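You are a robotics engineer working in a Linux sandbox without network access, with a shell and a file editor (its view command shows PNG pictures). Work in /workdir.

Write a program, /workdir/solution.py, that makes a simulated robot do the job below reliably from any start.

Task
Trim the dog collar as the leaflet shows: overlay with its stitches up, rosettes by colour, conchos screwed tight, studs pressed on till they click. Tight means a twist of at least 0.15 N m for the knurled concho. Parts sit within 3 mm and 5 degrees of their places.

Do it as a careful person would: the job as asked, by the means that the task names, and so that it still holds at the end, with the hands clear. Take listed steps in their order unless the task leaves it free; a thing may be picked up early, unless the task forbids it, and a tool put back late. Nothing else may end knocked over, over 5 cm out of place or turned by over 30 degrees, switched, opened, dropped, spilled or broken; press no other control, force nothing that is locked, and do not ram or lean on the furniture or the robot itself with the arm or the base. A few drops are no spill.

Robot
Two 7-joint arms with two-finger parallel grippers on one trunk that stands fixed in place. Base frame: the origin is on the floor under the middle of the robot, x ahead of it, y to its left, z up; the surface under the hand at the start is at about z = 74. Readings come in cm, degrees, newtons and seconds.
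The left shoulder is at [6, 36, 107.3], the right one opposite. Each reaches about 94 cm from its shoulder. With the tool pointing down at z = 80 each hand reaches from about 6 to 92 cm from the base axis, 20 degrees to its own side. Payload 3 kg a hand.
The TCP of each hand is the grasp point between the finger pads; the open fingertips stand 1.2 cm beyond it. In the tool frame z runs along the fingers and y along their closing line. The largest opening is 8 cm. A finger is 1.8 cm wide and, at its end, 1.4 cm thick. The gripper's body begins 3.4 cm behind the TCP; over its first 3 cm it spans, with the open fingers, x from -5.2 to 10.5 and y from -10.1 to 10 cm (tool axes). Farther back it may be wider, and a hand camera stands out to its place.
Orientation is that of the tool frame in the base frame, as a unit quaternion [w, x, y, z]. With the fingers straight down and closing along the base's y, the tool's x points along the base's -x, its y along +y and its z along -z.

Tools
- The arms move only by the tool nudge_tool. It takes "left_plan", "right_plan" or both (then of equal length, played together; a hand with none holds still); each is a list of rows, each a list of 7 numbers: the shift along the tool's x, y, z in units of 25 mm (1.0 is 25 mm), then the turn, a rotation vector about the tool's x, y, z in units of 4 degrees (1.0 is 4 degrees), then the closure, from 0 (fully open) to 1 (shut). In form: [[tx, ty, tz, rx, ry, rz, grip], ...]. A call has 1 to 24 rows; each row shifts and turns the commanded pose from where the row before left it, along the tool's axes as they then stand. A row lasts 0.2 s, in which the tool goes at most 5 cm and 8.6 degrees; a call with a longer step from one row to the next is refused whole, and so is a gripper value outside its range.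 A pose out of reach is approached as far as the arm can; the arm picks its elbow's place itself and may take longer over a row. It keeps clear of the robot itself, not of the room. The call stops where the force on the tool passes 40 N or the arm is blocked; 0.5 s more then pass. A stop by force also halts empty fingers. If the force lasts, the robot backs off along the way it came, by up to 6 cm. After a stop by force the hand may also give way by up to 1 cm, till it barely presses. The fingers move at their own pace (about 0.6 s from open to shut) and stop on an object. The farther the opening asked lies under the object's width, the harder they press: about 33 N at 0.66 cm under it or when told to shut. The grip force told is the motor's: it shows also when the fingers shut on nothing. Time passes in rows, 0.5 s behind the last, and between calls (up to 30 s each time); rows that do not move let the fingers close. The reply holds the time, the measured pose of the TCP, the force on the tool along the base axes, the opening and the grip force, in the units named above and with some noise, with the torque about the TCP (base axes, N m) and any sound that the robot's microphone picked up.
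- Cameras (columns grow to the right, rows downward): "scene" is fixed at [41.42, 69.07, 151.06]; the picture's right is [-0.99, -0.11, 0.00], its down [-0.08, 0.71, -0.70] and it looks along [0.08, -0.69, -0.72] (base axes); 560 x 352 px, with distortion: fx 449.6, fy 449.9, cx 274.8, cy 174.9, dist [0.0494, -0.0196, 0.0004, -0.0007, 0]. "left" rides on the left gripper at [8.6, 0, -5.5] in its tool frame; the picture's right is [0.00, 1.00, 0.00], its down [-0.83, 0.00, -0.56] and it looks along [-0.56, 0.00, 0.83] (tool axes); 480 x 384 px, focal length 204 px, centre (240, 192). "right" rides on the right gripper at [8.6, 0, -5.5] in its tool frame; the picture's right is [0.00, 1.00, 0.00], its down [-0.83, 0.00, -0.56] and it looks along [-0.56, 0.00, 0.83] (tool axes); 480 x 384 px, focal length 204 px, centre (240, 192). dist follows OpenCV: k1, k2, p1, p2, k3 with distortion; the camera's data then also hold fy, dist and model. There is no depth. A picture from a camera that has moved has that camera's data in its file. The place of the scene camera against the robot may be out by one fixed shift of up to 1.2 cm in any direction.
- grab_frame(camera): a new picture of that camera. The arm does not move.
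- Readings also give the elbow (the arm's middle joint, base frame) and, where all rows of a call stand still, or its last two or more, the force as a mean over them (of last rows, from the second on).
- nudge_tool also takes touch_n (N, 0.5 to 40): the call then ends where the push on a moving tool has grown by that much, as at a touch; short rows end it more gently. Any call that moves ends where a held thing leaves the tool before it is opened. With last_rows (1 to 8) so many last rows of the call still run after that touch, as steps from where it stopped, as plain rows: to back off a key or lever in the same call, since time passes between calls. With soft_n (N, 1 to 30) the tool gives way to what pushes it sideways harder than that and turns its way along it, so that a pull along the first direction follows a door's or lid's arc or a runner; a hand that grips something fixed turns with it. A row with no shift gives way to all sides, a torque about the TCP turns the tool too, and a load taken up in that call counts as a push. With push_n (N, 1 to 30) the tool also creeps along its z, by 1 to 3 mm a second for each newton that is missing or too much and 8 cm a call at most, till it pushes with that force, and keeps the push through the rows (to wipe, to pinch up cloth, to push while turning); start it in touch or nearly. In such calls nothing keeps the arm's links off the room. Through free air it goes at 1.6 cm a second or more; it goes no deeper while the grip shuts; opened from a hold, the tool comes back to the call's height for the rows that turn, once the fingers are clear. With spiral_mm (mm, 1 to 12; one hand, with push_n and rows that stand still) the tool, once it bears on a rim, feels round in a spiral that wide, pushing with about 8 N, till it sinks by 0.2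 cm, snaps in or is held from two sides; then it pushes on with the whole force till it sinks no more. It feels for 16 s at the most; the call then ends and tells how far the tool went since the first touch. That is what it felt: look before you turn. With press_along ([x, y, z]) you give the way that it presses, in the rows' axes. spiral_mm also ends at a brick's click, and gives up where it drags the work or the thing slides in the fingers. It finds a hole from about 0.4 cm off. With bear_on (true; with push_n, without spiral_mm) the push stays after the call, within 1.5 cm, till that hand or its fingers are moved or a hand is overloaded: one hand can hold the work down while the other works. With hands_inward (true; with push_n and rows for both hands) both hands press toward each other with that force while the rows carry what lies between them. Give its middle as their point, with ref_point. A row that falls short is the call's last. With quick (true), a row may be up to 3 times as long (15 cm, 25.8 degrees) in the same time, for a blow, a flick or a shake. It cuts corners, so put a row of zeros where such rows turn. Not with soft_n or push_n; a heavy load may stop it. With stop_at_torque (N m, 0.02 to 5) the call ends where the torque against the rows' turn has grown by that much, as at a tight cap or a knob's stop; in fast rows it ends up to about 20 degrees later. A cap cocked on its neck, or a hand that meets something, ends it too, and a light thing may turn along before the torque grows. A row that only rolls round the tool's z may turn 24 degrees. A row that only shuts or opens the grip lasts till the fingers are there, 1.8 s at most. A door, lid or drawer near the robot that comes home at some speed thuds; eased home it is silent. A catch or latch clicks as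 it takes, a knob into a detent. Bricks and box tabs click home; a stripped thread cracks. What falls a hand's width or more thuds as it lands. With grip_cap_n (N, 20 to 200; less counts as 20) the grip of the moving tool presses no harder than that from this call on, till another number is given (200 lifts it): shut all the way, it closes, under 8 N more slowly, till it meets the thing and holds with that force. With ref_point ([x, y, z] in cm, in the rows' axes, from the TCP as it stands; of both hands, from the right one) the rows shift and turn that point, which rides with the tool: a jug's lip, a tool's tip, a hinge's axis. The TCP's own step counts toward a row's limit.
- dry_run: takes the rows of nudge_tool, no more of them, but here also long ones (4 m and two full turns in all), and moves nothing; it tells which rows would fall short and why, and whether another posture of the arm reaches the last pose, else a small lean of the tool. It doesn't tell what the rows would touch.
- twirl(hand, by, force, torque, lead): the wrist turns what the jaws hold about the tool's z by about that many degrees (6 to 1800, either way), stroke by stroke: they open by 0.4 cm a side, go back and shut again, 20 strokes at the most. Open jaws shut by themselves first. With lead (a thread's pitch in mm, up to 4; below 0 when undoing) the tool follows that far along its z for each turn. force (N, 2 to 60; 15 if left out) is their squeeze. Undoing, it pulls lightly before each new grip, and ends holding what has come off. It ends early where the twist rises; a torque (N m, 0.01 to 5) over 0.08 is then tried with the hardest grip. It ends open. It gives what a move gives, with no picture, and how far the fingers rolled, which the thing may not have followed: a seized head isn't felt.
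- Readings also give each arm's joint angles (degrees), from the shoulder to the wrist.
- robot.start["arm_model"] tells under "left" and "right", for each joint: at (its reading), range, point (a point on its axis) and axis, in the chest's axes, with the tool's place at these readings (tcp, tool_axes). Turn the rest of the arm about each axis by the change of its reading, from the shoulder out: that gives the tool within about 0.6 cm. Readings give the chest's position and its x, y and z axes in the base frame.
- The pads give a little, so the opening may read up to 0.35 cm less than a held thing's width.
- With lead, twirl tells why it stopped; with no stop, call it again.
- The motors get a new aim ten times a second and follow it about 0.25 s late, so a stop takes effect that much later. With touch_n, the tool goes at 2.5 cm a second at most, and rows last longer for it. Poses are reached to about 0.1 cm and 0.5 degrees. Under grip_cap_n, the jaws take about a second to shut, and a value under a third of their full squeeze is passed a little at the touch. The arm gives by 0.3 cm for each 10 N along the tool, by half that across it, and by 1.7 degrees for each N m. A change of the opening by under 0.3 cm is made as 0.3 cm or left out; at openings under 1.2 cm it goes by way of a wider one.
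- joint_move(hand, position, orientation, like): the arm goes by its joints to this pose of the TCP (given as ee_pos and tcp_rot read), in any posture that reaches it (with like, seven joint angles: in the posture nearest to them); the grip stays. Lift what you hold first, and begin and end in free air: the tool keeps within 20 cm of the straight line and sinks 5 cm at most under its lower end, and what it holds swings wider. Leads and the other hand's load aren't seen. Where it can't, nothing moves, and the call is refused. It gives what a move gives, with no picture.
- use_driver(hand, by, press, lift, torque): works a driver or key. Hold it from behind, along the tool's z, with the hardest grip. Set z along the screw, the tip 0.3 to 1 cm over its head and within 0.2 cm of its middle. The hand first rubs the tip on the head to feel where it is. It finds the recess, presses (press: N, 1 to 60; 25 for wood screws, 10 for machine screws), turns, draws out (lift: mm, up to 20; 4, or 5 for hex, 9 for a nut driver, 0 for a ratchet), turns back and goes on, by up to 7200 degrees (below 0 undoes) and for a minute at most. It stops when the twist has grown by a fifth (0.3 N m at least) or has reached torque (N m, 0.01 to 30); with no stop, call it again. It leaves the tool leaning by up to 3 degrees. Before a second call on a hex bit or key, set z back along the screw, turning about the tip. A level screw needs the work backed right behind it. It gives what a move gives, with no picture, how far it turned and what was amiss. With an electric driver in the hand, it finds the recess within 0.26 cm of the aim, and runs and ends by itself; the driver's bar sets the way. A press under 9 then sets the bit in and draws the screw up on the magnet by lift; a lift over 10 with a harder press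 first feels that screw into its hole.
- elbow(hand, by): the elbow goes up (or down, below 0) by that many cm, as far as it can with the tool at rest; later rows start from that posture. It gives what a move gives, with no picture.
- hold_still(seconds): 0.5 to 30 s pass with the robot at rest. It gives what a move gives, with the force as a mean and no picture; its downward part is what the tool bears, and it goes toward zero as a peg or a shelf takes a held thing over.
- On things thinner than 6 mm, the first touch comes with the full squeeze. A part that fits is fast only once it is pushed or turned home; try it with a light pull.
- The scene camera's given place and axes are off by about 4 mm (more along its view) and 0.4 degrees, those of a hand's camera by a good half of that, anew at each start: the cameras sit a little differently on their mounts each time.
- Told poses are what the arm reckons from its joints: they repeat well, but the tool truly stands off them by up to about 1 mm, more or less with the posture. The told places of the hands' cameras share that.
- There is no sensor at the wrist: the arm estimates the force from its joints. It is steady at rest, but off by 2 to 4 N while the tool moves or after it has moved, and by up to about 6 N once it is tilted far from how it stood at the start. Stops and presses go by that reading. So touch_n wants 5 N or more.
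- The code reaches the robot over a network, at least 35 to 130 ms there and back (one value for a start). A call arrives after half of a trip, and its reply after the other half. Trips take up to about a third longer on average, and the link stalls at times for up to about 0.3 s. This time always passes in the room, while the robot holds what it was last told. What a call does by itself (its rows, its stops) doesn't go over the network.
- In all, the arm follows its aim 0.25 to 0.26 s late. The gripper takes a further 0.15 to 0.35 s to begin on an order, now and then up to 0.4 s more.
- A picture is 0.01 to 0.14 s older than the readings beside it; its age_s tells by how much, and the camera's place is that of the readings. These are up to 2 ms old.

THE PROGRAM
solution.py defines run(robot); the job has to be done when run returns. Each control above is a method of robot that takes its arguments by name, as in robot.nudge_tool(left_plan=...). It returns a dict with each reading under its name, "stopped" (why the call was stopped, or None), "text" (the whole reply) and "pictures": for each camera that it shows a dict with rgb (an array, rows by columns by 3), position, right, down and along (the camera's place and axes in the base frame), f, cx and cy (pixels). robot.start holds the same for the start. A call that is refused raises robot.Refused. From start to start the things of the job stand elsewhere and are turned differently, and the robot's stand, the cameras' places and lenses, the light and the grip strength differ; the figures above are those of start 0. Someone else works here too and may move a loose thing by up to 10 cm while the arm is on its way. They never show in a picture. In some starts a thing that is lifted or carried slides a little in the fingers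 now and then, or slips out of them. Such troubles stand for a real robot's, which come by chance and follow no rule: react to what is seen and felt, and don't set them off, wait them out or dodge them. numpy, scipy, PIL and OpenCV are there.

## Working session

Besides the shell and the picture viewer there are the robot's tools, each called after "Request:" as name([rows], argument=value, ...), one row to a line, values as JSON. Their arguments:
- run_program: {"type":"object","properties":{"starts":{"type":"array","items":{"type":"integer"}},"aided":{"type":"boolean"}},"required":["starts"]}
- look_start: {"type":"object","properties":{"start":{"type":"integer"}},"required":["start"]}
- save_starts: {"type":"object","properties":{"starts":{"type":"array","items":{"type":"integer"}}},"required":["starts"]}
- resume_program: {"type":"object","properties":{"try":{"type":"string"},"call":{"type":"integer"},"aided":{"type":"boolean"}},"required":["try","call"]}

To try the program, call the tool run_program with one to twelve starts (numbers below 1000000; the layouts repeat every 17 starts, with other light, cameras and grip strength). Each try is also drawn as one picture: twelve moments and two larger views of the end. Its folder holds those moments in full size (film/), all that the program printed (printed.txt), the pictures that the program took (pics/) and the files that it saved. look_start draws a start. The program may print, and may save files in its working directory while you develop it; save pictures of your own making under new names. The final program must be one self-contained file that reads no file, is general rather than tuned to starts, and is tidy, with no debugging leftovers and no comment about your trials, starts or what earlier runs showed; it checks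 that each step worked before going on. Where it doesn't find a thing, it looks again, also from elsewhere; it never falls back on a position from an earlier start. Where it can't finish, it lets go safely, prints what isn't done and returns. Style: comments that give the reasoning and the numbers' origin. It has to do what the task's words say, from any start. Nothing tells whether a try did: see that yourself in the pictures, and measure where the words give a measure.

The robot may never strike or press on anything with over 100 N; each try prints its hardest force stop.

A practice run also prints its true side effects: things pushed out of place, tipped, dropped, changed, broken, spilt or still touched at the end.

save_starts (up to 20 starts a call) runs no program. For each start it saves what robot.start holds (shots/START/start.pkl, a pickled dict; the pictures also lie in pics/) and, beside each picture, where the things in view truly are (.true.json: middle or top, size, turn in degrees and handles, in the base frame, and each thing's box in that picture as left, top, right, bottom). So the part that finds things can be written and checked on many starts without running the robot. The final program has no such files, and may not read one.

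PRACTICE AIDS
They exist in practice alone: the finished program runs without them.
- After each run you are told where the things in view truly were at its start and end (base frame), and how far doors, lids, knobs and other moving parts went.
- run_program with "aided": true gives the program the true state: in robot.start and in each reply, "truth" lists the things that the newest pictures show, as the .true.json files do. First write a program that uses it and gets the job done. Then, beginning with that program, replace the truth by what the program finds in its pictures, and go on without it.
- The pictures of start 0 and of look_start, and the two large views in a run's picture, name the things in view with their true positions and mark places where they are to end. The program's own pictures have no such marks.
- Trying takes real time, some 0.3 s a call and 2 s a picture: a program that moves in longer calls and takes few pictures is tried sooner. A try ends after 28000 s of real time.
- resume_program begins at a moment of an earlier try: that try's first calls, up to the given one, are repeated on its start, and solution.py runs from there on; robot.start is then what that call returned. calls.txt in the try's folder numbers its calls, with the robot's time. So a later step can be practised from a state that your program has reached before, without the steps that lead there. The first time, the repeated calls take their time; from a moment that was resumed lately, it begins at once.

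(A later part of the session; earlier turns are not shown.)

```bash
cd /workdir; for s in 3 4 6 8 9 10 13 16; do echo "== $s"; grep -vE 'loose|cal \[|colours|induced|put_down' runs/035_start$s/log.txt | sed 's/TRUE overlay//; s/array//g; s/  */ /g' | cut -c1-230 | head -44; done | head -330
```

```text
== 3
find (([12.61, -0.1 , 0.6 ]), 0.3) d=[12.8 -0.13 0.9 ] tilt 0 yaw -90.0 ros []
#97 t119 00:51 l pick [-0.03 0. 0.77] [-0. 0. -1.] yaw -90 pitch -0 w 2.51 44.7 j56 [-18.2, 48.9]
DROP overlay [ 4.96 -0. 5.15]
find (([ 4.37, -0.14, 0.6 ]), 0.2) d=[4.55 0.05 0.71] tilt 23 yaw -90.0 ros [[6.5, -13.9, 1.3], [6.3, 14.2, 1.2], [6.3, 6.1, 1.2]]
section #122 [ 4.52 -0.14 0.65] roll -14 marks [[27, 30, 18], ['-', '-', '-']] d=[4.55 0.05 0.71] tilt 23 yaw -90.0
Once more: the fingers didn't get the overlay by its sides.
find None d=[ 4.75 -0.15 1.31] tilt 90 yaw -90.0 ros [[8.9, -14.8, 0.6], [8.5, 14.8, 0.9]]
find (([ 5.07, -0.15, 0.6 ]), -0.1) d=[ 4.75 -0.15 1.31] tilt 90 yaw -90.0 ros [[8.9, -14.8, 0.6], [8.5, 14.8, 0.9]]
section #151 [ 4.87 -0.16 1.45] roll -92 marks [[7, '-', '-'], ['-', 0, 0]] d=[ 4.75 -0.15 1.31] tilt 90 yaw -90.0
#157 t189 02:35 l pick [ 0. -0. 0.01] [-0.01 0. -1. ] yaw -90 pitch -0 w 0.23 44.9 j56 [-15.5, 40.0]
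#166 t200 03:02 l toppled (np.float64(1.0),)
Once more: the overlay didn't lie flat.
find (([12.67, 1.35, 0.6 ]), 0.3) d=[12.85 1.35 0.91] tilt 0 yaw -90.0 ros [[8.9, -14.8, 0.6], [8.5, 14.8, 0.9]]
section #187 [12.87 1.33 0.91] roll 2 marks [[26, 29, 29], ['-', '-', '-']] d=[12.85 1.35 0.91] tilt 0 yaw -90.0
#199 t232 03:44 l pick [0.02 0. 0.77] [ 0. -0. -1.] yaw -90 pitch 0 w 2.51 45.2 j56 [-13.2, 48.1]
DROP overlay [ 4.2 -0. 5.15]
find (([4.09, 0.26, 0.6 ]), 2.1) d=[4.25 0.25 0.41] tilt 8 yaw -88.0 ros [[8.9, -14.8, 0.6], [8.5, 14.8, 0.9]]
section #224 [4.33 0.26 0.4 ] roll 10 marks [[21, 26, 29], ['-', '-', '-']] d=[4.25 0.25 0.41] tilt 8 yaw -88.0
Once more: the overlay hung over a rail.
find (([2.73, 0.27, 0.6 ]), 5.2) d=[2.85 0.25 0.61] tilt 2 yaw -85.0 ros [[8.9, -14.8, 0.6], [8.4, 14.8, 0.8]]
section #252 [2.88 0.28 0.65] roll 4 marks [[30, 23, 27], ['-', '-', '-']] d=[2.85 0.25 0.61] tilt 2 yaw -85.0
#265 t301 05:24 l pick [-1.33 -0. 1.01] [ 0.01 -0. -1. ] yaw -85 pitch 0 w 2.48 44.9 j56 [-11.0, 35.9]
 #266 nudge_tool t302 [64.74, 7.95, 78.57] F [2.5, 1.6, 1.7] w 0.0 ['stopped in row 2 (left hand): the held thing left the tool; the commanded pose is now the measured one']
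Once more: the overlay slipped out of the fingers.
find (([4.29, 0.35, 0.6 ]), 0.9) d=[4.55 0.35 0.41] tilt 8 yaw -89.0 ros [[8.9, -14.8, 0.6], [8.4, 14.8, 0.8]]
section #286 [4.54 0.35 0.4 ] roll 10 marks [[15, 23, 27], ['-', '-', '-']] d=[4.55 0.35 0.41] tilt 8 yaw -89.0
Once more: the overlay hung over a rail.
find (([3.83, 0.4 , 0.6 ]), 0.2) d=[4.05 0.45 0.11] tilt 0 yaw -90.0 ros [[6.6, 22.2, 1.0], [8.7, -14.8, 0.6], [8.3, 14.9, 0.7]]
END the collar is no longer in its place
find (([3.81, 0.4 , 0.6 ]), 0.1) d=[4.05 0.45 0.11] tilt 0 yaw -90.0 ros [[6.6, 22.2, 1.0], [8.7, -14.8, 0.6], [8.3, 14.9, 0.7]]
END the collar is no longer in its place
find (([3.8, 0.4, 0.6]), 0.1) d=[4.05 0.45 0.11] tilt 0 yaw -90.0 ros [[6.6, 22.2, 1.0], [8.7, -14.8, 0.6], [8.3, 14.9, 0.7]]
END the collar is no longer in its place
ALL DONE
== 4
find (([12.54, -0.15, 0.6 ]), 0.2) d=[12.76 0.14 0.91] tilt 0 yaw -90.0 ros []
#95 t115 00:44 r pick [ 0.09 -0. 0.76] [ 0. -0. -1.] yaw 90 pitch 0 w 2.53 35.3 j56 [-11.2, 64.1]
DROP overlay [ 8.38 -0.01 5.16]
find (([ 8.46, -0.3 , 0.6 ]), 0.0) d=[8.76 0.04 0.91] tilt 35 yaw -90.0 ros [[7.8, -13.7, 1.2], [7.8, 14.2, 1.2], [7.7, 6.1, 1.2]]
section #120 [ 8.66 -0.3 0.69] roll 36 marks [[0, 17, 21], ['-', '-', '-']] d=[8.76 0.04 0.91] tilt 35 yaw -90.0
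#126 t152 01:38 r pick [ 0. 0. -0.] [ 0. 0. -1.] yaw 90 pitch 0 w 0.28 34.2 j56 [-11.0, 57.6]
#135 t164 02:13 r toppled (np.float64(-1.0),)
Once more: the overlay didn't lie flat.
find (([11.79, -0.05, 0.6 ]), -0.1) d=[11.96 0.24 0.91] tilt 0 yaw -90.0 ros [[7.9, -12.8, 0.9], [8.0, 14.6, 1.0], [8.0, 6.5, 1.0]]
section #155 [11.89 -0.05 0.99] roll 2 marks [[29, 28, 25], ['-', '-', '-']] d=[11.96 0.24 0.91] tilt 0 yaw -90.0
#167 t197 02:56 r pick [-0.01 -0. 0.8 ] [ 0. -0. -1.] yaw 90 pitch 0 w 2.53 34.9 j56 [-11.1, 63.9]
DROP overlay [ 8.29 -0.01 5.16]
find (([ 9.15, -0.35, 0.6 ]), -0.3) d=[9.56 0.04 0.71] tilt 27 yaw -90.0 ros [[8.1, -12.2, 0.8], [8.5, 14.5, 0.9], [8.2, 6.5, 1.0]]
section #192 [ 9.45 -0.35 0.49] roll 28 marks [[5, 19, 25], ['-', '-', '-']] d=[9.56 0.04 0.71] tilt 27 yaw -90.0
#198 t231 03:47 r pick [-0. -0. -0.] [ 0. 0. -1.] yaw 90 pitch 0 w 0.28 35.3 j56 [-10.2, 59.3]
#207 t244 04:25 r toppled (np.float64(-1.0),)
Once more: the overlay didn't lie flat.
find (([11.92, 0.15, 0.6 ]), 0.2) d=[12.06 0.54 0.91] tilt 0 yaw -90.0 ros [[7.8, 22.2, 1.0], [8.5, -11.7, 0.6], [7.9, -21.8, 1.0], [9.0, 14.7, 1.0], [8.9, 6.8, 1.0]]
END the collar is no longer in its place
find (([11.89, 0.2 , 0.6 ]), 0.2) d=[12.06 0.54 0.91] tilt 0 yaw -90.0 ros [[7.8, 22.2, 1.0], [8.5, -11.7, 0.6], [7.9, -21.8, 1.0], [9.0, 14.7, 1.0], [8.9, 6.8, 1.0]]
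END the collar is no longer in its place
find (([11.95, 0.15, 0.6 ]), 0.2) d=[12.06 0.54 0.91] tilt 0 yaw -90.0 ros [[7.8, 22.2, 1.0], [8.5, -11.7, 0.6], [7.9, -21.8, 1.0], [9.0, 14.7, 1.0], [8.9, 6.8, 1.0]]
END the collar is no longer in its place
ALL DONE
== 6
find (([12.47, -0.05, 0.6 ]), -0.2) d=[12.7 -0.1 0.89] tilt 0 yaw -90.0 ros []
#95 t109 00:36 r pick [ 0.04 -0. 0.76] [ 0.01 0. -1. ] yaw 90 pitch 0 w 2.53 44.0 j56 [-6.0, 36.8]
DROP overlay [8.27 0. 5.17]
find (([ 8.85, -0.15, 0.6 ]), -0.5) d=[ 9.2 -0.2 0.79] tilt 28 yaw -90.0 ros [[7.7, -14.1, 1.2], [8.0, 13.9, 1.0], [7.9, 5.9, 1.1]]
section #120 [ 9.1 -0.18 0.53] roll 30 marks [[0, 11, 23], ['-', '-', '-']] d=[ 9.2 -0.2 0.79] tilt 28 yaw -90.0
#126 t144 01:31 r pick [-0. 0. 0.] [-0. -0. -1.] yaw 90 pitch -0 w 0.27 43.8 j56 [-3.2, 34.3]
#135 t156 02:06 r toppled (np.float64(-1.0),)
Once more: the overlay didn't lie flat.
find (([11.69, -0. , 0.6 ]), -0.3) d=[11.9 0. 0.89] tilt 0 yaw -90.0 ros [[8.3, -13.9, 1.1], [8.6, 14.1, 1.0], [8.5, 5.7, 1.0]]
END the collar is no longer in its place
ALL DONE
== 8
find (([12.51, -0.1 , 0.6 ]), 0.4) d=[12.75 -0.11 0.87] tilt 0 yaw -90.0 ros []
#95 t113 01:15 r pick [ 0.05 -0. 0.85] [ 0.01 -0. -1. ] yaw 90 pitch 0 w 2.54 19.4 j56 [-10.4, 43.1]
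DROP overlay [3.71 0. 5.15]
find (([ 3.34, -0.06, 0.6 ]), -1.4) d=[ 3.65 -0.01 0.47] tilt 12 yaw -92.0 ros [[-1.6, 15.8, 1.1]]
section #120 [ 3.54 -0.05 0.5 ] roll 12 marks [[13, 23, 29], ['-', '-', '-']] d=[ 3.65 -0.01 0.47] tilt 12 yaw -92.0
Once more: the overlay hung over a rail.
find (([ 1.43, -0. , 0.6 ]), -0.1) d=[ 1.65 -0.01 0.57] tilt 0 yaw -90.0 ros [[-2.0, 15.9, 0.7]]
section #148 [1.63 0. 0.7 ] roll 2 marks [[16, 26, 28], ['-', '-', '-']] d=[ 1.65 -0.01 0.57] tilt 0 yaw -90.0
#160 t180 02:50 r pick [-1.57 0. 0.93] [ 0.01 0. -1. ] yaw 90 pitch 0 w 2.5 19.5 j56 [-8.6, 30.7]
DROP overlay [3.92 0. 5.15]
find (([3.68, 2.13, 0.6 ]), 0.3) d=[3.95 1.49 0.37] tilt 11 yaw -89.0 ros [[2.8, -14.4, 1.0], [-2.0, 15.9, 0.7], [3.2, 5.9, 1.0]]
section #185 [3.92 2.15 0.4 ] roll 12 marks [[8, 16, 21], ['-', '-', '-']] d=[3.95 1.49 0.37] tilt 11 yaw -89.0
Once more: the overlay hung over a rail.
find (([1.22, 1.35, 0.6 ]), 0.1) d=[1.45 1.59 0.87] tilt 1 yaw -90.0 ros [[0.9, -14.5, 0.7], [-2.2, 15.9, 0.7], [4.4, 6.2, 0.4]]
section #213 [1.42 1.35 0.85] roll 2 marks [[19, 25, 29], ['-', '-', '-']] d=[1.45 1.59 0.87] tilt 1 yaw -90.0
#225 t249 04:28 r pick [ 0.24 -0. 0.84] [ 0. 0. -1.] yaw 91 pitch 0 w 2.54 19.9 j56 [-5.6, 32.8]
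DROP overlay [7.52 0. 5.15]
find (([ 8.04, -0.35, 0.6 ]), 0.3) d=[ 8.35 -0.41 0.67] tilt 23 yaw -90.0 ros [[0.9, -14.5, 0.7], [-2.2, 15.9, 0.7], [4.4, 6.2, 0.4]]
section #250 [ 8.29 -0.32 0.6 ] roll 22 marks [[2, 19, 27], ['-', '-', '-']] d=[ 8.35 -0.41 0.67] tilt 23 yaw -90.0
#256 t283 05:19 r pick [0. 0. 0.] [ 0. 0. -1.] yaw 91 pitch 0 w 2.53 20.0 j56 [-2.7, 39.6]
Once more: the overlay didn't lie flat.
find (([11.67, 0. , 0.6 ]), -0.3) d=[11.85 -0.01 0.87] tilt 0 yaw -91.0 ros [[1.0, -14.5, 0.7], [-2.1, 15.9, 0.7], [4.5, 6.2, 0.4]]
section #284 [11.82 0.04 0.95] roll 2 marks [[20, 27, 28], ['-', '-', '-']] d=[11.85 -0.01 0.87] tilt 0 yaw -91.0
#296 t324 06:12 r pick [ 0.03 -0. 0.8 ] [ 0. -0. -1.] yaw 90 pitch 0 w 2.54 19.8 j56 [-1.3, 42.3]
DROP overlay [7.71 0. 5.15]
find (([ 8.05, -0.1 , 0.6 ]), 0.9) d=[ 8.35 -0.11 0.77] tilt 30 yaw -89.0 ros [[1.0, -14.5, 0.7], [-2.1, 15.9, 0.7], [4.5, 6.2, 0.4]]
section #321 [ 8.3 -0.07 0.65] roll 30 marks [[2, 16, 26], ['-', '-', '-']] d=[ 8.35 -0.11 0.77] tilt 30 yaw -89.0
#327 t359 07:03 r pick [ 0. 0. -0.] [ 0. 0. -1.] yaw 91 pitch 0 w 2.45 20.2 j56 [0.2, 39.3]
Once more: the overlay didn't lie flat.
Once more: the overlay slipped out of the fingers.
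find (([ 9.56, -0.05, 0.6 ]), 1.1) d=[ 9.45 -0.11 1.27] tilt 90 yaw -89.0 ros [[1.0, -14.5, 0.7], [-2.1, 15.9, 0.7], [4.5, 6.2, 0.4]]
section #349 [ 9.36 -0.02 1.25] roll 92 marks [['-', 0, 1], [0, '-', '-']] d=[ 9.45 -0.11 1.27] tilt 90 yaw -89.0
#355 t390 07:44 r pick [-0. 0. 0.01] [ 0. 0. -1.] yaw 91 pitch 0 w 0.29 20.4 j56 [2.3, 39.4]
#364 t404 08:19 r toppled (np.float64(-1.0),)
Once more: the overlay didn't lie flat.
find (([11.81, -0.05, 0.6 ]), 0.3) d=[12.05 -0.11 0.87] tilt 0 yaw -90.0 ros [[1.0, -14.5, 0.7], [-2.1, 15.9, 0.7], [4.5, 6.2, 0.4]]
section #384 [11.96 -0.01 0.95] roll 2 marks [[23, 25, 28], ['-', '-', '-']] d=[12.05 -0.11 0.87] tilt 0 yaw -90.0
#396 t434 08:59 r pick [ 0.03 -0. 0.69] [ 0. 0. -1.] yaw 90 pitch 0 w 2.54 20.6 j56 [5.7, 43.1]
END GOT IT
ALL DONE
== 9
find (([12.52, -0.05, 0.6 ]), -0.1) d=[12.72 -0.13 0.86] tilt 0 yaw -90.0 ros []
#95 t113 01:11 r pick [-0.01 -0. 0.72] [ 0. 0. -1.] yaw 90 pitch 0 w 2.53 40.1 j56 [-15.7, 57.0]
DROP overlay [0.44 0.01 5.15]
find (([ 1.09, -0.07, 0.6 ]), 0.2) d=[ 1.22 -0.13 1.26] tilt 34 yaw -90.0 ros []
section #120 [ 1.14 -0.07 1.2 ] roll 32 marks [[4, 20, 26], ['-', '-', '-']] d=[ 1.22 -0.13 1.26] tilt 34 yaw -90.0
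#125 t146 02:00 r pick [-0. 0. -0.] [ 0. 0. -1.] yaw 90 pitch 0 w 0.22 40.2 j56 [-17.7, 39.8]
#134 t161 02:26 r toppled (np.float64(-1.0),)
Once more: the overlay didn't lie flat.
find (([11.68, 1.65, 0.6 ]), 0.6) d=[11.82 1.57 0.86] tilt 0 yaw -90.0 ros []
section #157 [11.84 1.9 0.9 ] roll 2 marks [[30, 30, 30], ['-', '-', '-']] d=[11.84 1.8 0.88] tilt 0 yaw -90.0
#169 t199 03:10 l pick [-0.04 0. 0.74] [ 0. 0. -1.] yaw -90 pitch 0 w 2.53 39.7 j56 [-18.9, 52.1]
DROP overlay [7.45 0.01 5.16]
find (([ 7.66, -0.14, 0.6 ]), 2.2) d=[7.64 0. 1.38] tilt 5 yaw -88.0 ros []
section #194 [ 7.66 -0.15 1.34] roll 8 marks [[28, 28, 29], ['-', '-', '-']] d=[7.64 0. 1.38] tilt 5 yaw -88.0
#199 t236 03:57 l pick [-0. 0. 0.01] [ 0. -0. -1.] yaw -87 pitch 0 w 2.53 40.1 j56 [-17.6, 47.2]
Once more: the overlay didn't lie flat.
find (([11.63, 0.05, 0.6 ]), 0.4) d=[11.84 0.2 0.88] tilt 0 yaw -90.0 ros []
section #227 [11.83 0.04 0.88] roll 2 marks [[29, 30, 30], ['-', '-', '-']] d=[11.84 0.2 0.88] tilt 0 yaw -90.0
#239 t279 04:55 l pick [0.01 0. 0.76] [ 0.01 -0. -1. ] yaw -90 pitch 0 w 2.53 40.2 j56 [-16.3, 53.9]
DROP overlay [9.17 0.01 5.16]
find (([9.59, 0.2 , 0.6 ]), -2.2) d=[9.74 0.1 1.08] tilt 22 yaw -91.0 ros [[7.2, -13.9, 1.3], [8.6, 14.5, 0.8], [8.3, 5.4, 1.7]]
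section #264 [9.69 0.19 1.04] roll 22 marks [[24, 29, 31], ['-', '-', '-']] d=[9.74 0.1 1.08] tilt 22 yaw -91.0
#270 t314 05:41 l pick [0. 0. 0.] [-0.01 0. -1. ] yaw -92 pitch -0 w 0.27 40.3 j56 [-16.1, 50.8]
#279 t327 06:14 l toppled (np.float64(-1.0),)
Once more: the overlay didn't lie flat.
find (([11.93, -0.4 , 0.6 ]), 0.4) d=[12.14 -0.2 0.88] tilt 0 yaw -90.0 ros [[7.2, -13.9, 1.3], [8.6, 14.5, 0.8], [8.3, 5.4, 1.7]]
section #299 [12.13 -0.41 0.93] roll 2 marks [[30, 30, 29], ['-', '-', '-']] d=[12.14 -0.2 0.88] tilt 0 yaw -90.0
#311 t358 06:51 l pick [0.12 0. 0.71] [ 0. -0. -1.] yaw -90 pitch 0 w 2.53 39.9 j56 [-14.1, 54.3]
DROP overlay [4.52 0.01 5.16]
find (([4.58, 0.06, 0.6 ]), -1.7) d=[4.84 0.2 0.58] tilt 19 yaw -91.0 ros [[7.2, -13.9, 1.3], [8.6, 14.5, 0.8], [8.3, 5.4, 1.7]]
section #336 [4.78 0.05 0.49] roll -18 marks [[30, 30, 17], ['-', '-', '-']] d=[4.84 0.2 0.58] tilt 19 yaw -91.0
Once more: the fingers didn't get the overlay by its sides.
find (([ 4.55, -0.05, 0.6 ]), -0.1) d=[4.94 0.2 0.08] tilt 0 yaw -90.0 ros [[8.2, -14.2, 0.9], [8.6, 14.5, 0.8], [8.3, 5.4, 1.7]]
section #362 [ 4.9 -0.06 0.09] roll 2 marks [[30, 30, 28], ['-', '-', '-']] d=[4.94 0.2 0.08] tilt 0 yaw -90.0
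Once more: the overlay doesn't lie flat where it was seen.
find (([ 4.58, -0. , 0.6 ]), -0.2) d=[4.94 0.2 0.08] tilt 0 yaw -90.0 ros [[8.2, -14.2, 0.9], [8.6, 14.5, 0.8], [8.3, 5.4, 1.7]]
section #386 [ 4.88 -0.01 0.09] roll 2 marks [[30, 29, 29], ['-', '-', '-']] d=[4.94 0.2 0.08] tilt 0 yaw -90.0
Once more: the overlay doesn't lie flat where it was seen.
find (([ 4.57, -0. , 0.6 ]), -0.3) d=[4.94 0.2 0.08] tilt 0 yaw -90.0 ros [[8.2, -14.2, 0.9], [8.6, 14.5, 0.8], [8.3, 5.4, 1.7]]
section #410 [ 4.87 -0.01 0.14] roll 4 marks [[29, 30, 29], ['-', '-', '-']] d=[4.94 0.2 0.08] tilt 0 yaw -90.0
Once more: the overlay doesn't lie flat where it was seen.
find (([ 4.55, -0. , 0.6 ]), -0.2) d=[4.94 0.2 0.08] tilt 0 yaw -90.0 ros [[8.2, -14.2, 0.9], [8.6, 14.5, 0.8], [8.3, 5.4, 1.7]]
section #434 [ 4.9 -0.01 0.09] roll 2 marks [[28, 30, 30], ['-', '-', '-']] d=[4.94 0.2 0.08] tilt 0 yaw -90.0
Once more: the overlay doesn't lie flat where it was seen.
== 10
find (([12.56, -0.05, 0.6 ]), 0.2) d=[12.6 -0.04 0.89] tilt 0 yaw -90.0 ros []
#97 t124 01:20 l pick [-0.02 0. 0.75] [-0. -0. -1.] yaw -90 pitch -0 w 2.52 37.8 j56 [-15.5, 49.0]
DROP overlay [ 5.89 -0. 5.13]
find (([ 5.05, -0.05, 0.6 ]), -0.3) d=[5.06 0.08 0.71] tilt 30 yaw -90.0 ros [[6.2, -13.9, 1.0], [6.4, 14.1, 1.1], [6.4, 6.1, 1.0]]
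section #122 [ 4.99 -0.07 0.66] roll -30 marks [[28, 29, 14], ['-', '-', '-']] d=[5.06 0.08 0.71] tilt 30 yaw -90.0
#127 t160 02:10 l pick [-0. 0. -0.] [ 0. 0. -1.] yaw -90 pitch 0 w 0.26 38.2 j56 [-16.5, 39.2]
#136 t173 02:37 l toppled (np.float64(1.0),)
Once more: the overlay didn't lie flat.
find (([12.6 , 1.65, 0.6 ]), -0.9) d=[12.86 1.68 0.81] tilt 0 yaw -91.0 ros [[6.1, -14.2, 0.9], [6.0, 13.8, 0.9], [6.0, 5.8, 0.9]]
section #157 [12.76 1.6 0.98] roll 2 marks [[29, 28, 28], ['-', '-', '-']] d=[12.86 1.68 0.81] tilt 0 yaw -91.0
#169 t204 03:16 l pick [-0.02 0. 0.66] [-0. -0. -1.] yaw -91 pitch -0 w 2.52 37.9 j56 [-13.4, 47.8]
DROP overlay [ 8.31 -0. 5.13]
find (([8.44, 0.05, 0.6 ]), 0.7) d=[8.86 0.08 0.51] tilt 18 yaw -89.0 ros [[5.2, -14.3, 0.6], [5.0, 13.7, 0.5], [5.5, 5.2, 1.6]]
section #194 [8.79 0.03 0.52] roll 20 marks [[28, 28, 29], ['-', '-', '-']] d=[8.86 0.08 0.51] tilt 18 yaw -89.0
#200 t238 04:03 l pick [ 0. -0. -0.] [-0. 0. -1.] yaw -89 pitch -0 w 2.44 37.9 j56 [-11.9, 43.4]
Once more: the overlay didn't lie flat.
find (([11.59, -0.1 , 0.6 ]), -0.5) d=[11.76 -0.02 0.81] tilt 0 yaw -90.0 ros [[5.2, -14.3, 0.6], [5.0, 13.7, 0.5], [5.5, 5.2, 1.6]]
section #228 [11.78 -0.14 0.88] roll 2 marks [[29, 27, 28], ['-', '-', '-']] d=[11.76 -0.02 0.81] tilt 0 yaw -90.0
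#240 t281 05:03 l pick [-0.05 0. 0.73] [-0. 0. -1.] yaw -91 pitch -0 w 2.52 37.9 j56 [-11.7, 48.3]
DROP overlay [ 6.7 -0. 5.13]
find (([7.91, 0.05, 0.6 ]), -0.2) d=[8.16 0.08 0.71] tilt 33 yaw -90.0 ros [[5.2, -14.3, 0.6], [5.0, 13.7, 0.5], [5.5, 5.2, 1.6]]
section #265 [8.11 0.02 0.67] roll 34 marks [[12, 26, 29], ['-', '-', '-']] d=[8.16 0.08 0.71] tilt 33 yaw -90.0
#271 t316 05:52 l pick [0. 0. 0.] [ 0. 0. -1.] yaw -90 pitch 0 w 2.41 37.2 j56 [-9.8, 44.1]
Once more: the overlay didn't lie flat.
find (([11.54, -0.2 , 0.6 ]), 0.4) d=[11.76 -0.12 0.81] tilt 0 yaw -89.0 ros [[5.2, -14.3, 0.6], [5.0, 13.7, 0.5], [5.5, 5.2, 1.6]]
section #299 [11.78 -0.24 0.83] roll 0 marks [[27, 28, 28], ['-', '-', '-']] d=[11.76 -0.12 0.81] tilt 0 yaw -89.0
#311 t359 06:46 l pick [-0.04 0. 0.76] [ 0. 0. -1.] yaw -90 pitch 0 w 2.52 37.7 j56 [-8.6, 48.4]
DROP overlay [ 7.44 -0. 5.13]
find (([ 7.75, -0.1 , 0.6 ]), -0.0) d=[ 8.06 -0.02 0.81] tilt 36 yaw -90.0 ros [[5.2, -14.3, 0.6], [5.0, 13.7, 0.5], [5.5, 5.2, 1.6]]
section #336 [ 7.95 -0.13 0.72] roll 38 marks [[8, 28, 23], ['-', '-', '-']] d=[ 8.06 -0.02 0.81] tilt 36 yaw -90.0
#342 t393 07:37 l pick [-0. 0. -0.] [ 0. 0. -1.] yaw -90 pitch 0 w 2.44 37.8 j56 [-8.7, 43.9]
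Once more: the overlay didn't lie flat.
find (([11.56, -0.05, 0.6 ]), 0.1) d=[11.76 0.08 0.81] tilt 0 yaw -90.0 ros [[5.2, -14.3, 0.6], [5.0, 13.7, 0.5], [5.5, 5.2, 1.6]]
section #370 [11.76 -0.09 0.93] roll 2 marks [[30, 28, 28], ['-', '-', '-']] d=[11.76 0.08 0.81] tilt 0 yaw -90.0
#382 t437 08:33 l pick [0.02 0. 0.67] [-0.01 -0. -1. ] yaw -90 pitch -0 w 2.52 37.7 j56 [-5.9, 48.1]
END GOT IT
ALL DONE
== 13
find (([12.5, -0.1, 0.6]), 0.1) d=[12.72 0.13 0.9 ] tilt 0 yaw -90.0 ros []
#95 t114 00:47 r pick [ 0.05 -0. 0.73] [ 0. -0. -1.] yaw 90 pitch 0 w 2.54 31.4 j56 [-10.8, 46.7]
DROP overlay [ 6.02 -0. 5.16]
find (([ 4.96, -0.2 , 0.6 ]), 0.4) d=[5.02 0.03 0.8 ] tilt 31 yaw -90.0 ros [[6.5, -13.9, 1.3], [6.1, 14.1, 1.1], [6.2, 6.1, 1.1]]
section #120 [ 5.01 -0.2 0.69] roll -30 marks [[30, 28, 26], ['-', '-', '-']] d=[5.02 0.03 0.8 ] tilt 31 yaw -90.0
#125 t149 01:42 r pick [ 0. -0. -0.01] [ 0. 0. -1.] yaw 91 pitch 0 w 0.26 31.2 j56 [-11.6, 36.0]
#134 t162 02:13 r toppled (np.float64(1.0),)
Once more: the overlay didn't lie flat.
find (([12.62, 1.4 , 0.6 ]), 0.4) d=[12.82 1.63 0.9 ] tilt 0 yaw -90.0 ros [[5.9, -14.1, 1.0], [5.6, 13.9, 0.9], [5.7, 5.9, 0.9]]
section #156 [12.84 1.12 0.88] roll 2 marks [[29, 28, 30], ['-', '-', '-']] d=[12.79 1.34 0.9 ] tilt 0 yaw -90.0
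#168 t201 03:05 l pick [0.01 0. 0.77] [-0. -0. -1.] yaw -90 pitch -0 w 2.54 31.2 j56 [-18.3, 44.3]
DROP overlay [5.81 0.01 5.15]
find (([ 4.23, -0.25, 0.6 ]), 0.2) d=[ 4.39 -0.16 0.9 ] tilt 19 yaw -90.0 ros [[5.2, -14.7, 0.7], [5.1, 13.4, 0.7], [5.6, 5.5, 0.9]]
section #193 [ 4.33 -0.24 0.85] roll -18 marks [[27, 27, 21], ['-', '-', '-']] d=[ 4.39 -0.16 0.9 ] tilt 19 yaw -90.0
Once more: the fingers didn't get the overlay by its sides.
find None d=[ 4.59 -0.26 1.3 ] tilt 90 yaw -90.0 ros [[8.3, -15.8, 0.6], [9.8, 13.9, 0.2], [6.6, 4.2, 0.8]]
find (([4.72, 0.05, 0.6 ]), 1.0) d=[ 4.59 -0.26 1.3 ] tilt 90 yaw -90.0 ros [[8.3, -15.8, 0.6], [9.8, 13.9, 0.2], [6.6, 4.2, 0.8]]
section #222 [4.57 0.06 1.35] roll -90 marks [[5, '-', '-'], ['-', '-', 0]] d=[ 4.59 -0.26 1.3 ] tilt 90 yaw -90.0
#227 t271 04:44 l pick [ 0. -0. 0.01] [ 0. -0. -1.] yaw -89 pitch 0 w 0.26 31.1 j56 [-15.6, 35.1]
#236 t284 05:12 l toppled (np.float64(1.0),)
Once more: the overlay didn't lie flat.
find (([12.72, -1.75, 0.6 ]), 0.3) d=[12.89 -1.86 0.9 ] tilt 0 yaw -90.0 ros [[8.3, -15.8, 0.6], [9.8, 13.9, 0.2], [6.6, 4.2, 0.8]]
section #256 [12.82 -1.72 0.94] roll 2 marks [[30, 30, 30], ['-', '-', '-']] d=[12.89 -1.86 0.9 ] tilt 0 yaw -90.0
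#268 t317 05:55 l pick [-0.01 0. 0.78] [-0. 0. -1.] yaw -90 pitch -0 w 2.54 31.8 j56 [-13.2, 45.4]
DROP overlay [8.88 0.01 5.16]
find (([8.94, 0.05, 0.6 ]), 1.0) d=[ 9.19 -0.16 0.9 ] tilt 20 yaw -89.0 ros [[8.2, -15.9, 0.8], [9.8, 13.9, 0.2], [6.1, 1.4, 0.2]]
section #293 [9.14 0.08 0.74] roll 20 marks [[23, 28, 30], ['-', '-', '-']] d=[ 9.19 -0.16 0.9 ] tilt 20 yaw -89.0
Once more: the fingers didn't get the overlay by its sides.
find (([ 9.2, -0.1, 0.6]), 0.0) d=[ 9.39 -0.26 0.8 ] tilt 19 yaw -90.0 ros [[7.7, -16.3, 1.0], [9.5, 13.9, 0.2], [6.2, 1.3, 0.2]]
section #321 [ 9.4 -0.08 0.74] roll 18 marks [[27, 27, 29], ['-', '-', '-']] d=[ 9.39 -0.26 0.8 ] tilt 19 yaw -90.0
#328 t387 07:44 l pick [0.01 0. 0. ] [-0. 0. -1.] yaw -90 pitch -0 w 0.27 30.9 j56 [-9.1, 42.1]
#337 t398 08:17 l toppled (np.float64(-1.0),)
Once more: the overlay didn't lie flat.
find (([12.22, -0.2 , 0.6 ]), 0.1) d=[12.39 -0.26 0.9 ] tilt 0 yaw -90.0 ros [[7.5, -16.4, 0.6], [9.5, 13.8, 0.2], [6.2, 1.3, 0.2]]
section #357 [12.37 -0.17 0.89] roll 2 marks [[29, 29, 30], ['-', '-', '-']] d=[12.39 -0.26 0.9 ] tilt 0 yaw -90.0
#369 t429 09:00 l pick [-0.01 0. 0.75] [ 0. 0. -1.] yaw -90 pitch 0 w 2.54 31.0 j56 [-7.3, 43.7]
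DROP overlay [3.4 0.01 5.15]
find (([ 3.12, -0.14, 0.6 ]), -0.9) d=[ 3.29 -0.16 0.6 ] tilt 2 yaw -91.0 ros [[7.5, -16.4, 0.6], [9.5, 13.8, 0.2], [6.2, 1.3, 0.2]]
section #394 [ 3.27 -0.14 0.6 ] roll 4 marks [[28, 27, 20], ['-', '-', '-']] d=[ 3.29 -0.16 0.6 ] tilt 2 yaw -91.0
#407 t468 09:47 l pick [ 1.5 -0. 1.01] [ 0. 0. -1.] yaw -90 pitch 0 w 2.5 31.4 j56 [-5.9, 34.9]
END GOT IT
ALL DONE
== 16
find (([12.43, -0.1 , 0.6 ]), -0.2) d=[12.68 -0.12 0.87] tilt 0 yaw -90.0 ros []
#95 t119 01:13 r pick [-0. -0. 0.66] [ 0. 0. -1.] yaw 90 pitch 0 w 2.52 42.2 j56 [-10.9, 35.0]
DROP overlay [ 4.22 -0.01 5.15]
find (([ 3.84, -0.15, 0.6 ]), 0.3) d=[ 4.18 -0.22 0.37] tilt 10 yaw -89.0 ros [[4.3, -14.3, 0.8], [3.2, 5.9, 0.9]]
section #120 [ 4.14 -0.15 0.35] roll 12 marks [[15, 19, 24], ['-', '-', '-']] d=[ 4.18 -0.22 0.37] tilt 10 yaw -89.0
Once more: the overlay hung over a rail.
find (([ 1.21, -0.25, 0.6 ]), -0.5) d=[ 1.38 -0.22 0.77] tilt 9 yaw -90.0 ros [[4.4, -15.0, 0.4], [4.3, 5.8, 0.5]]
section #148 [ 1.36 -0.25 0.8 ] roll -4 marks [[27, 26, 29], ['-', '-', '-']] d=[ 1.38 -0.22 0.77] tilt 9 yaw -90.0
Once more: the overlay doesn't lie flat where it was seen.
find (([ 1.28, -0.25, 0.6 ]), -0.4) d=[ 1.38 -0.22 0.77] tilt 9 yaw -90.0 ros [[4.4, -15.0, 0.4], [4.3, 5.8, 0.5]]
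section #175 [ 1.38 -0.25 0.85] roll -4 marks [[26, 27, 30], ['-', '-', '-']] d=[ 1.38 -0.22 0.77] tilt 9 yaw -90.0
#187 t217 03:29 r pick [-1.42 0. 0.82] [-0. 0. -1.] yaw 90 pitch -0 w 2.47 41.9 j56 [-8.3, 24.2]
DROP overlay [ 4.44 -0.01 5.15]
find (([4.35, 1.18, 0.6 ]), 2.8) d=[4.48 1.38 0.87] tilt 9 yaw -87.0 ros [[4.4, -15.0, 0.4], [1.3, 13.9, 1.0], [4.3, 5.8, 0.5]]
section #212 [4.5 1.19 0.84] roll 8 marks [[20, 26, 30], ['-', '-', '-']] d=[4.48 1.38 0.87] tilt 9 yaw -87.0
#217 t252 04:22 r pick [0. 0. 0.] [ 0. -0. -1.] yaw 93 pitch 0 w 2.5 41.8 j56 [-6.7, 28.6]
Once more: the overlay didn't lie flat.
find (([11.49, -0.3 , 0.6 ]), -0.1) d=[11.68 -0.32 0.87] tilt 0 yaw -90.0 ros [[4.4, -15.0, 0.4], [1.0, 14.3, 0.7], [4.3, 5.8, 0.4]]
section #245 [11.69 -0.31 0.89] roll 0 marks [[25, 25, 28], ['-', '-', '-']] d=[11.68 -0.32 0.87] tilt 0 yaw -90.0
#257 t296 05:24 r pick [-0.05 0. 0.75] [ 0. 0. -1.] yaw 90 pitch 0 w 2.52 42.0 j56 [-3.1, 34.8]
DROP overlay [ 3.6 -0.01 5.15]
find (([4.48, 0. , 0.6 ]), -0.4) d=[ 4.68 -0.02 0.67] tilt 9 yaw -90.0 ros [[4.4, -15.0, 0.4], [1.0, 14.3, 0.7], [4.3, 5.8, 0.4]]
section #282 [ 4.68 -0. 0.75] roll 10 marks [[16, 21, 28], ['-', '-', '-']] d=[ 4.68 -0.02 0.67] tilt 9 yaw -90.0
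#287 t332 06:10 r pick [0. 0. 0.] [ 0. 0. -1.] yaw 90 pitch 0 w 2.45 42.1 j56 [-2.1, 29.5]
Once more: the overlay didn't lie flat.
find (([11.45, -1.6 , 0.6 ]), 0.1) d=[11.68 -1.72 0.87] tilt 0 yaw -90.0 ros [[4.4, -15.0, 0.4], [1.0, 14.3, 0.7], [4.3, 5.8, 0.4]]
section #315 [11.7 -1.61 0.84] roll 0 marks [[27, 28, 28], ['-', '-', '-']] d=[11.68 -1.72 0.87] tilt 0 yaw -90.0
#327 t376 07:10 r pick [-0.06 0. 0.75] [ 0.01 0. -1. ] yaw 90 pitch 0 w 2.52 42.0 j56 [-0.4, 33.3]
DROP overlay [ 9.7 -0.01 5.16]
find (([ 9.29, -0.3 , 0.6 ]), 2.8) d=[ 9.58 -0.02 0.57] tilt 2 yaw -88.0 ros [[4.4, -15.0, 0.4], [1.0, 14.3, 0.7], [4.3, 5.8, 0.4]]
section #352 [ 9.59 -0.29 0.64] roll 2 marks [[23, 28, 27], ['-', '-', '-']] d=[ 9.58 -0.02 0.57] tilt 2 yaw -88.0
#365 t415 07:59 r pick [0. 0. 0.77] [-0. 0. -1.] yaw 92 pitch -0 w 2.52 42.0 j56 [1.4, 32.2]
END GOT IT
ALL DONE
```

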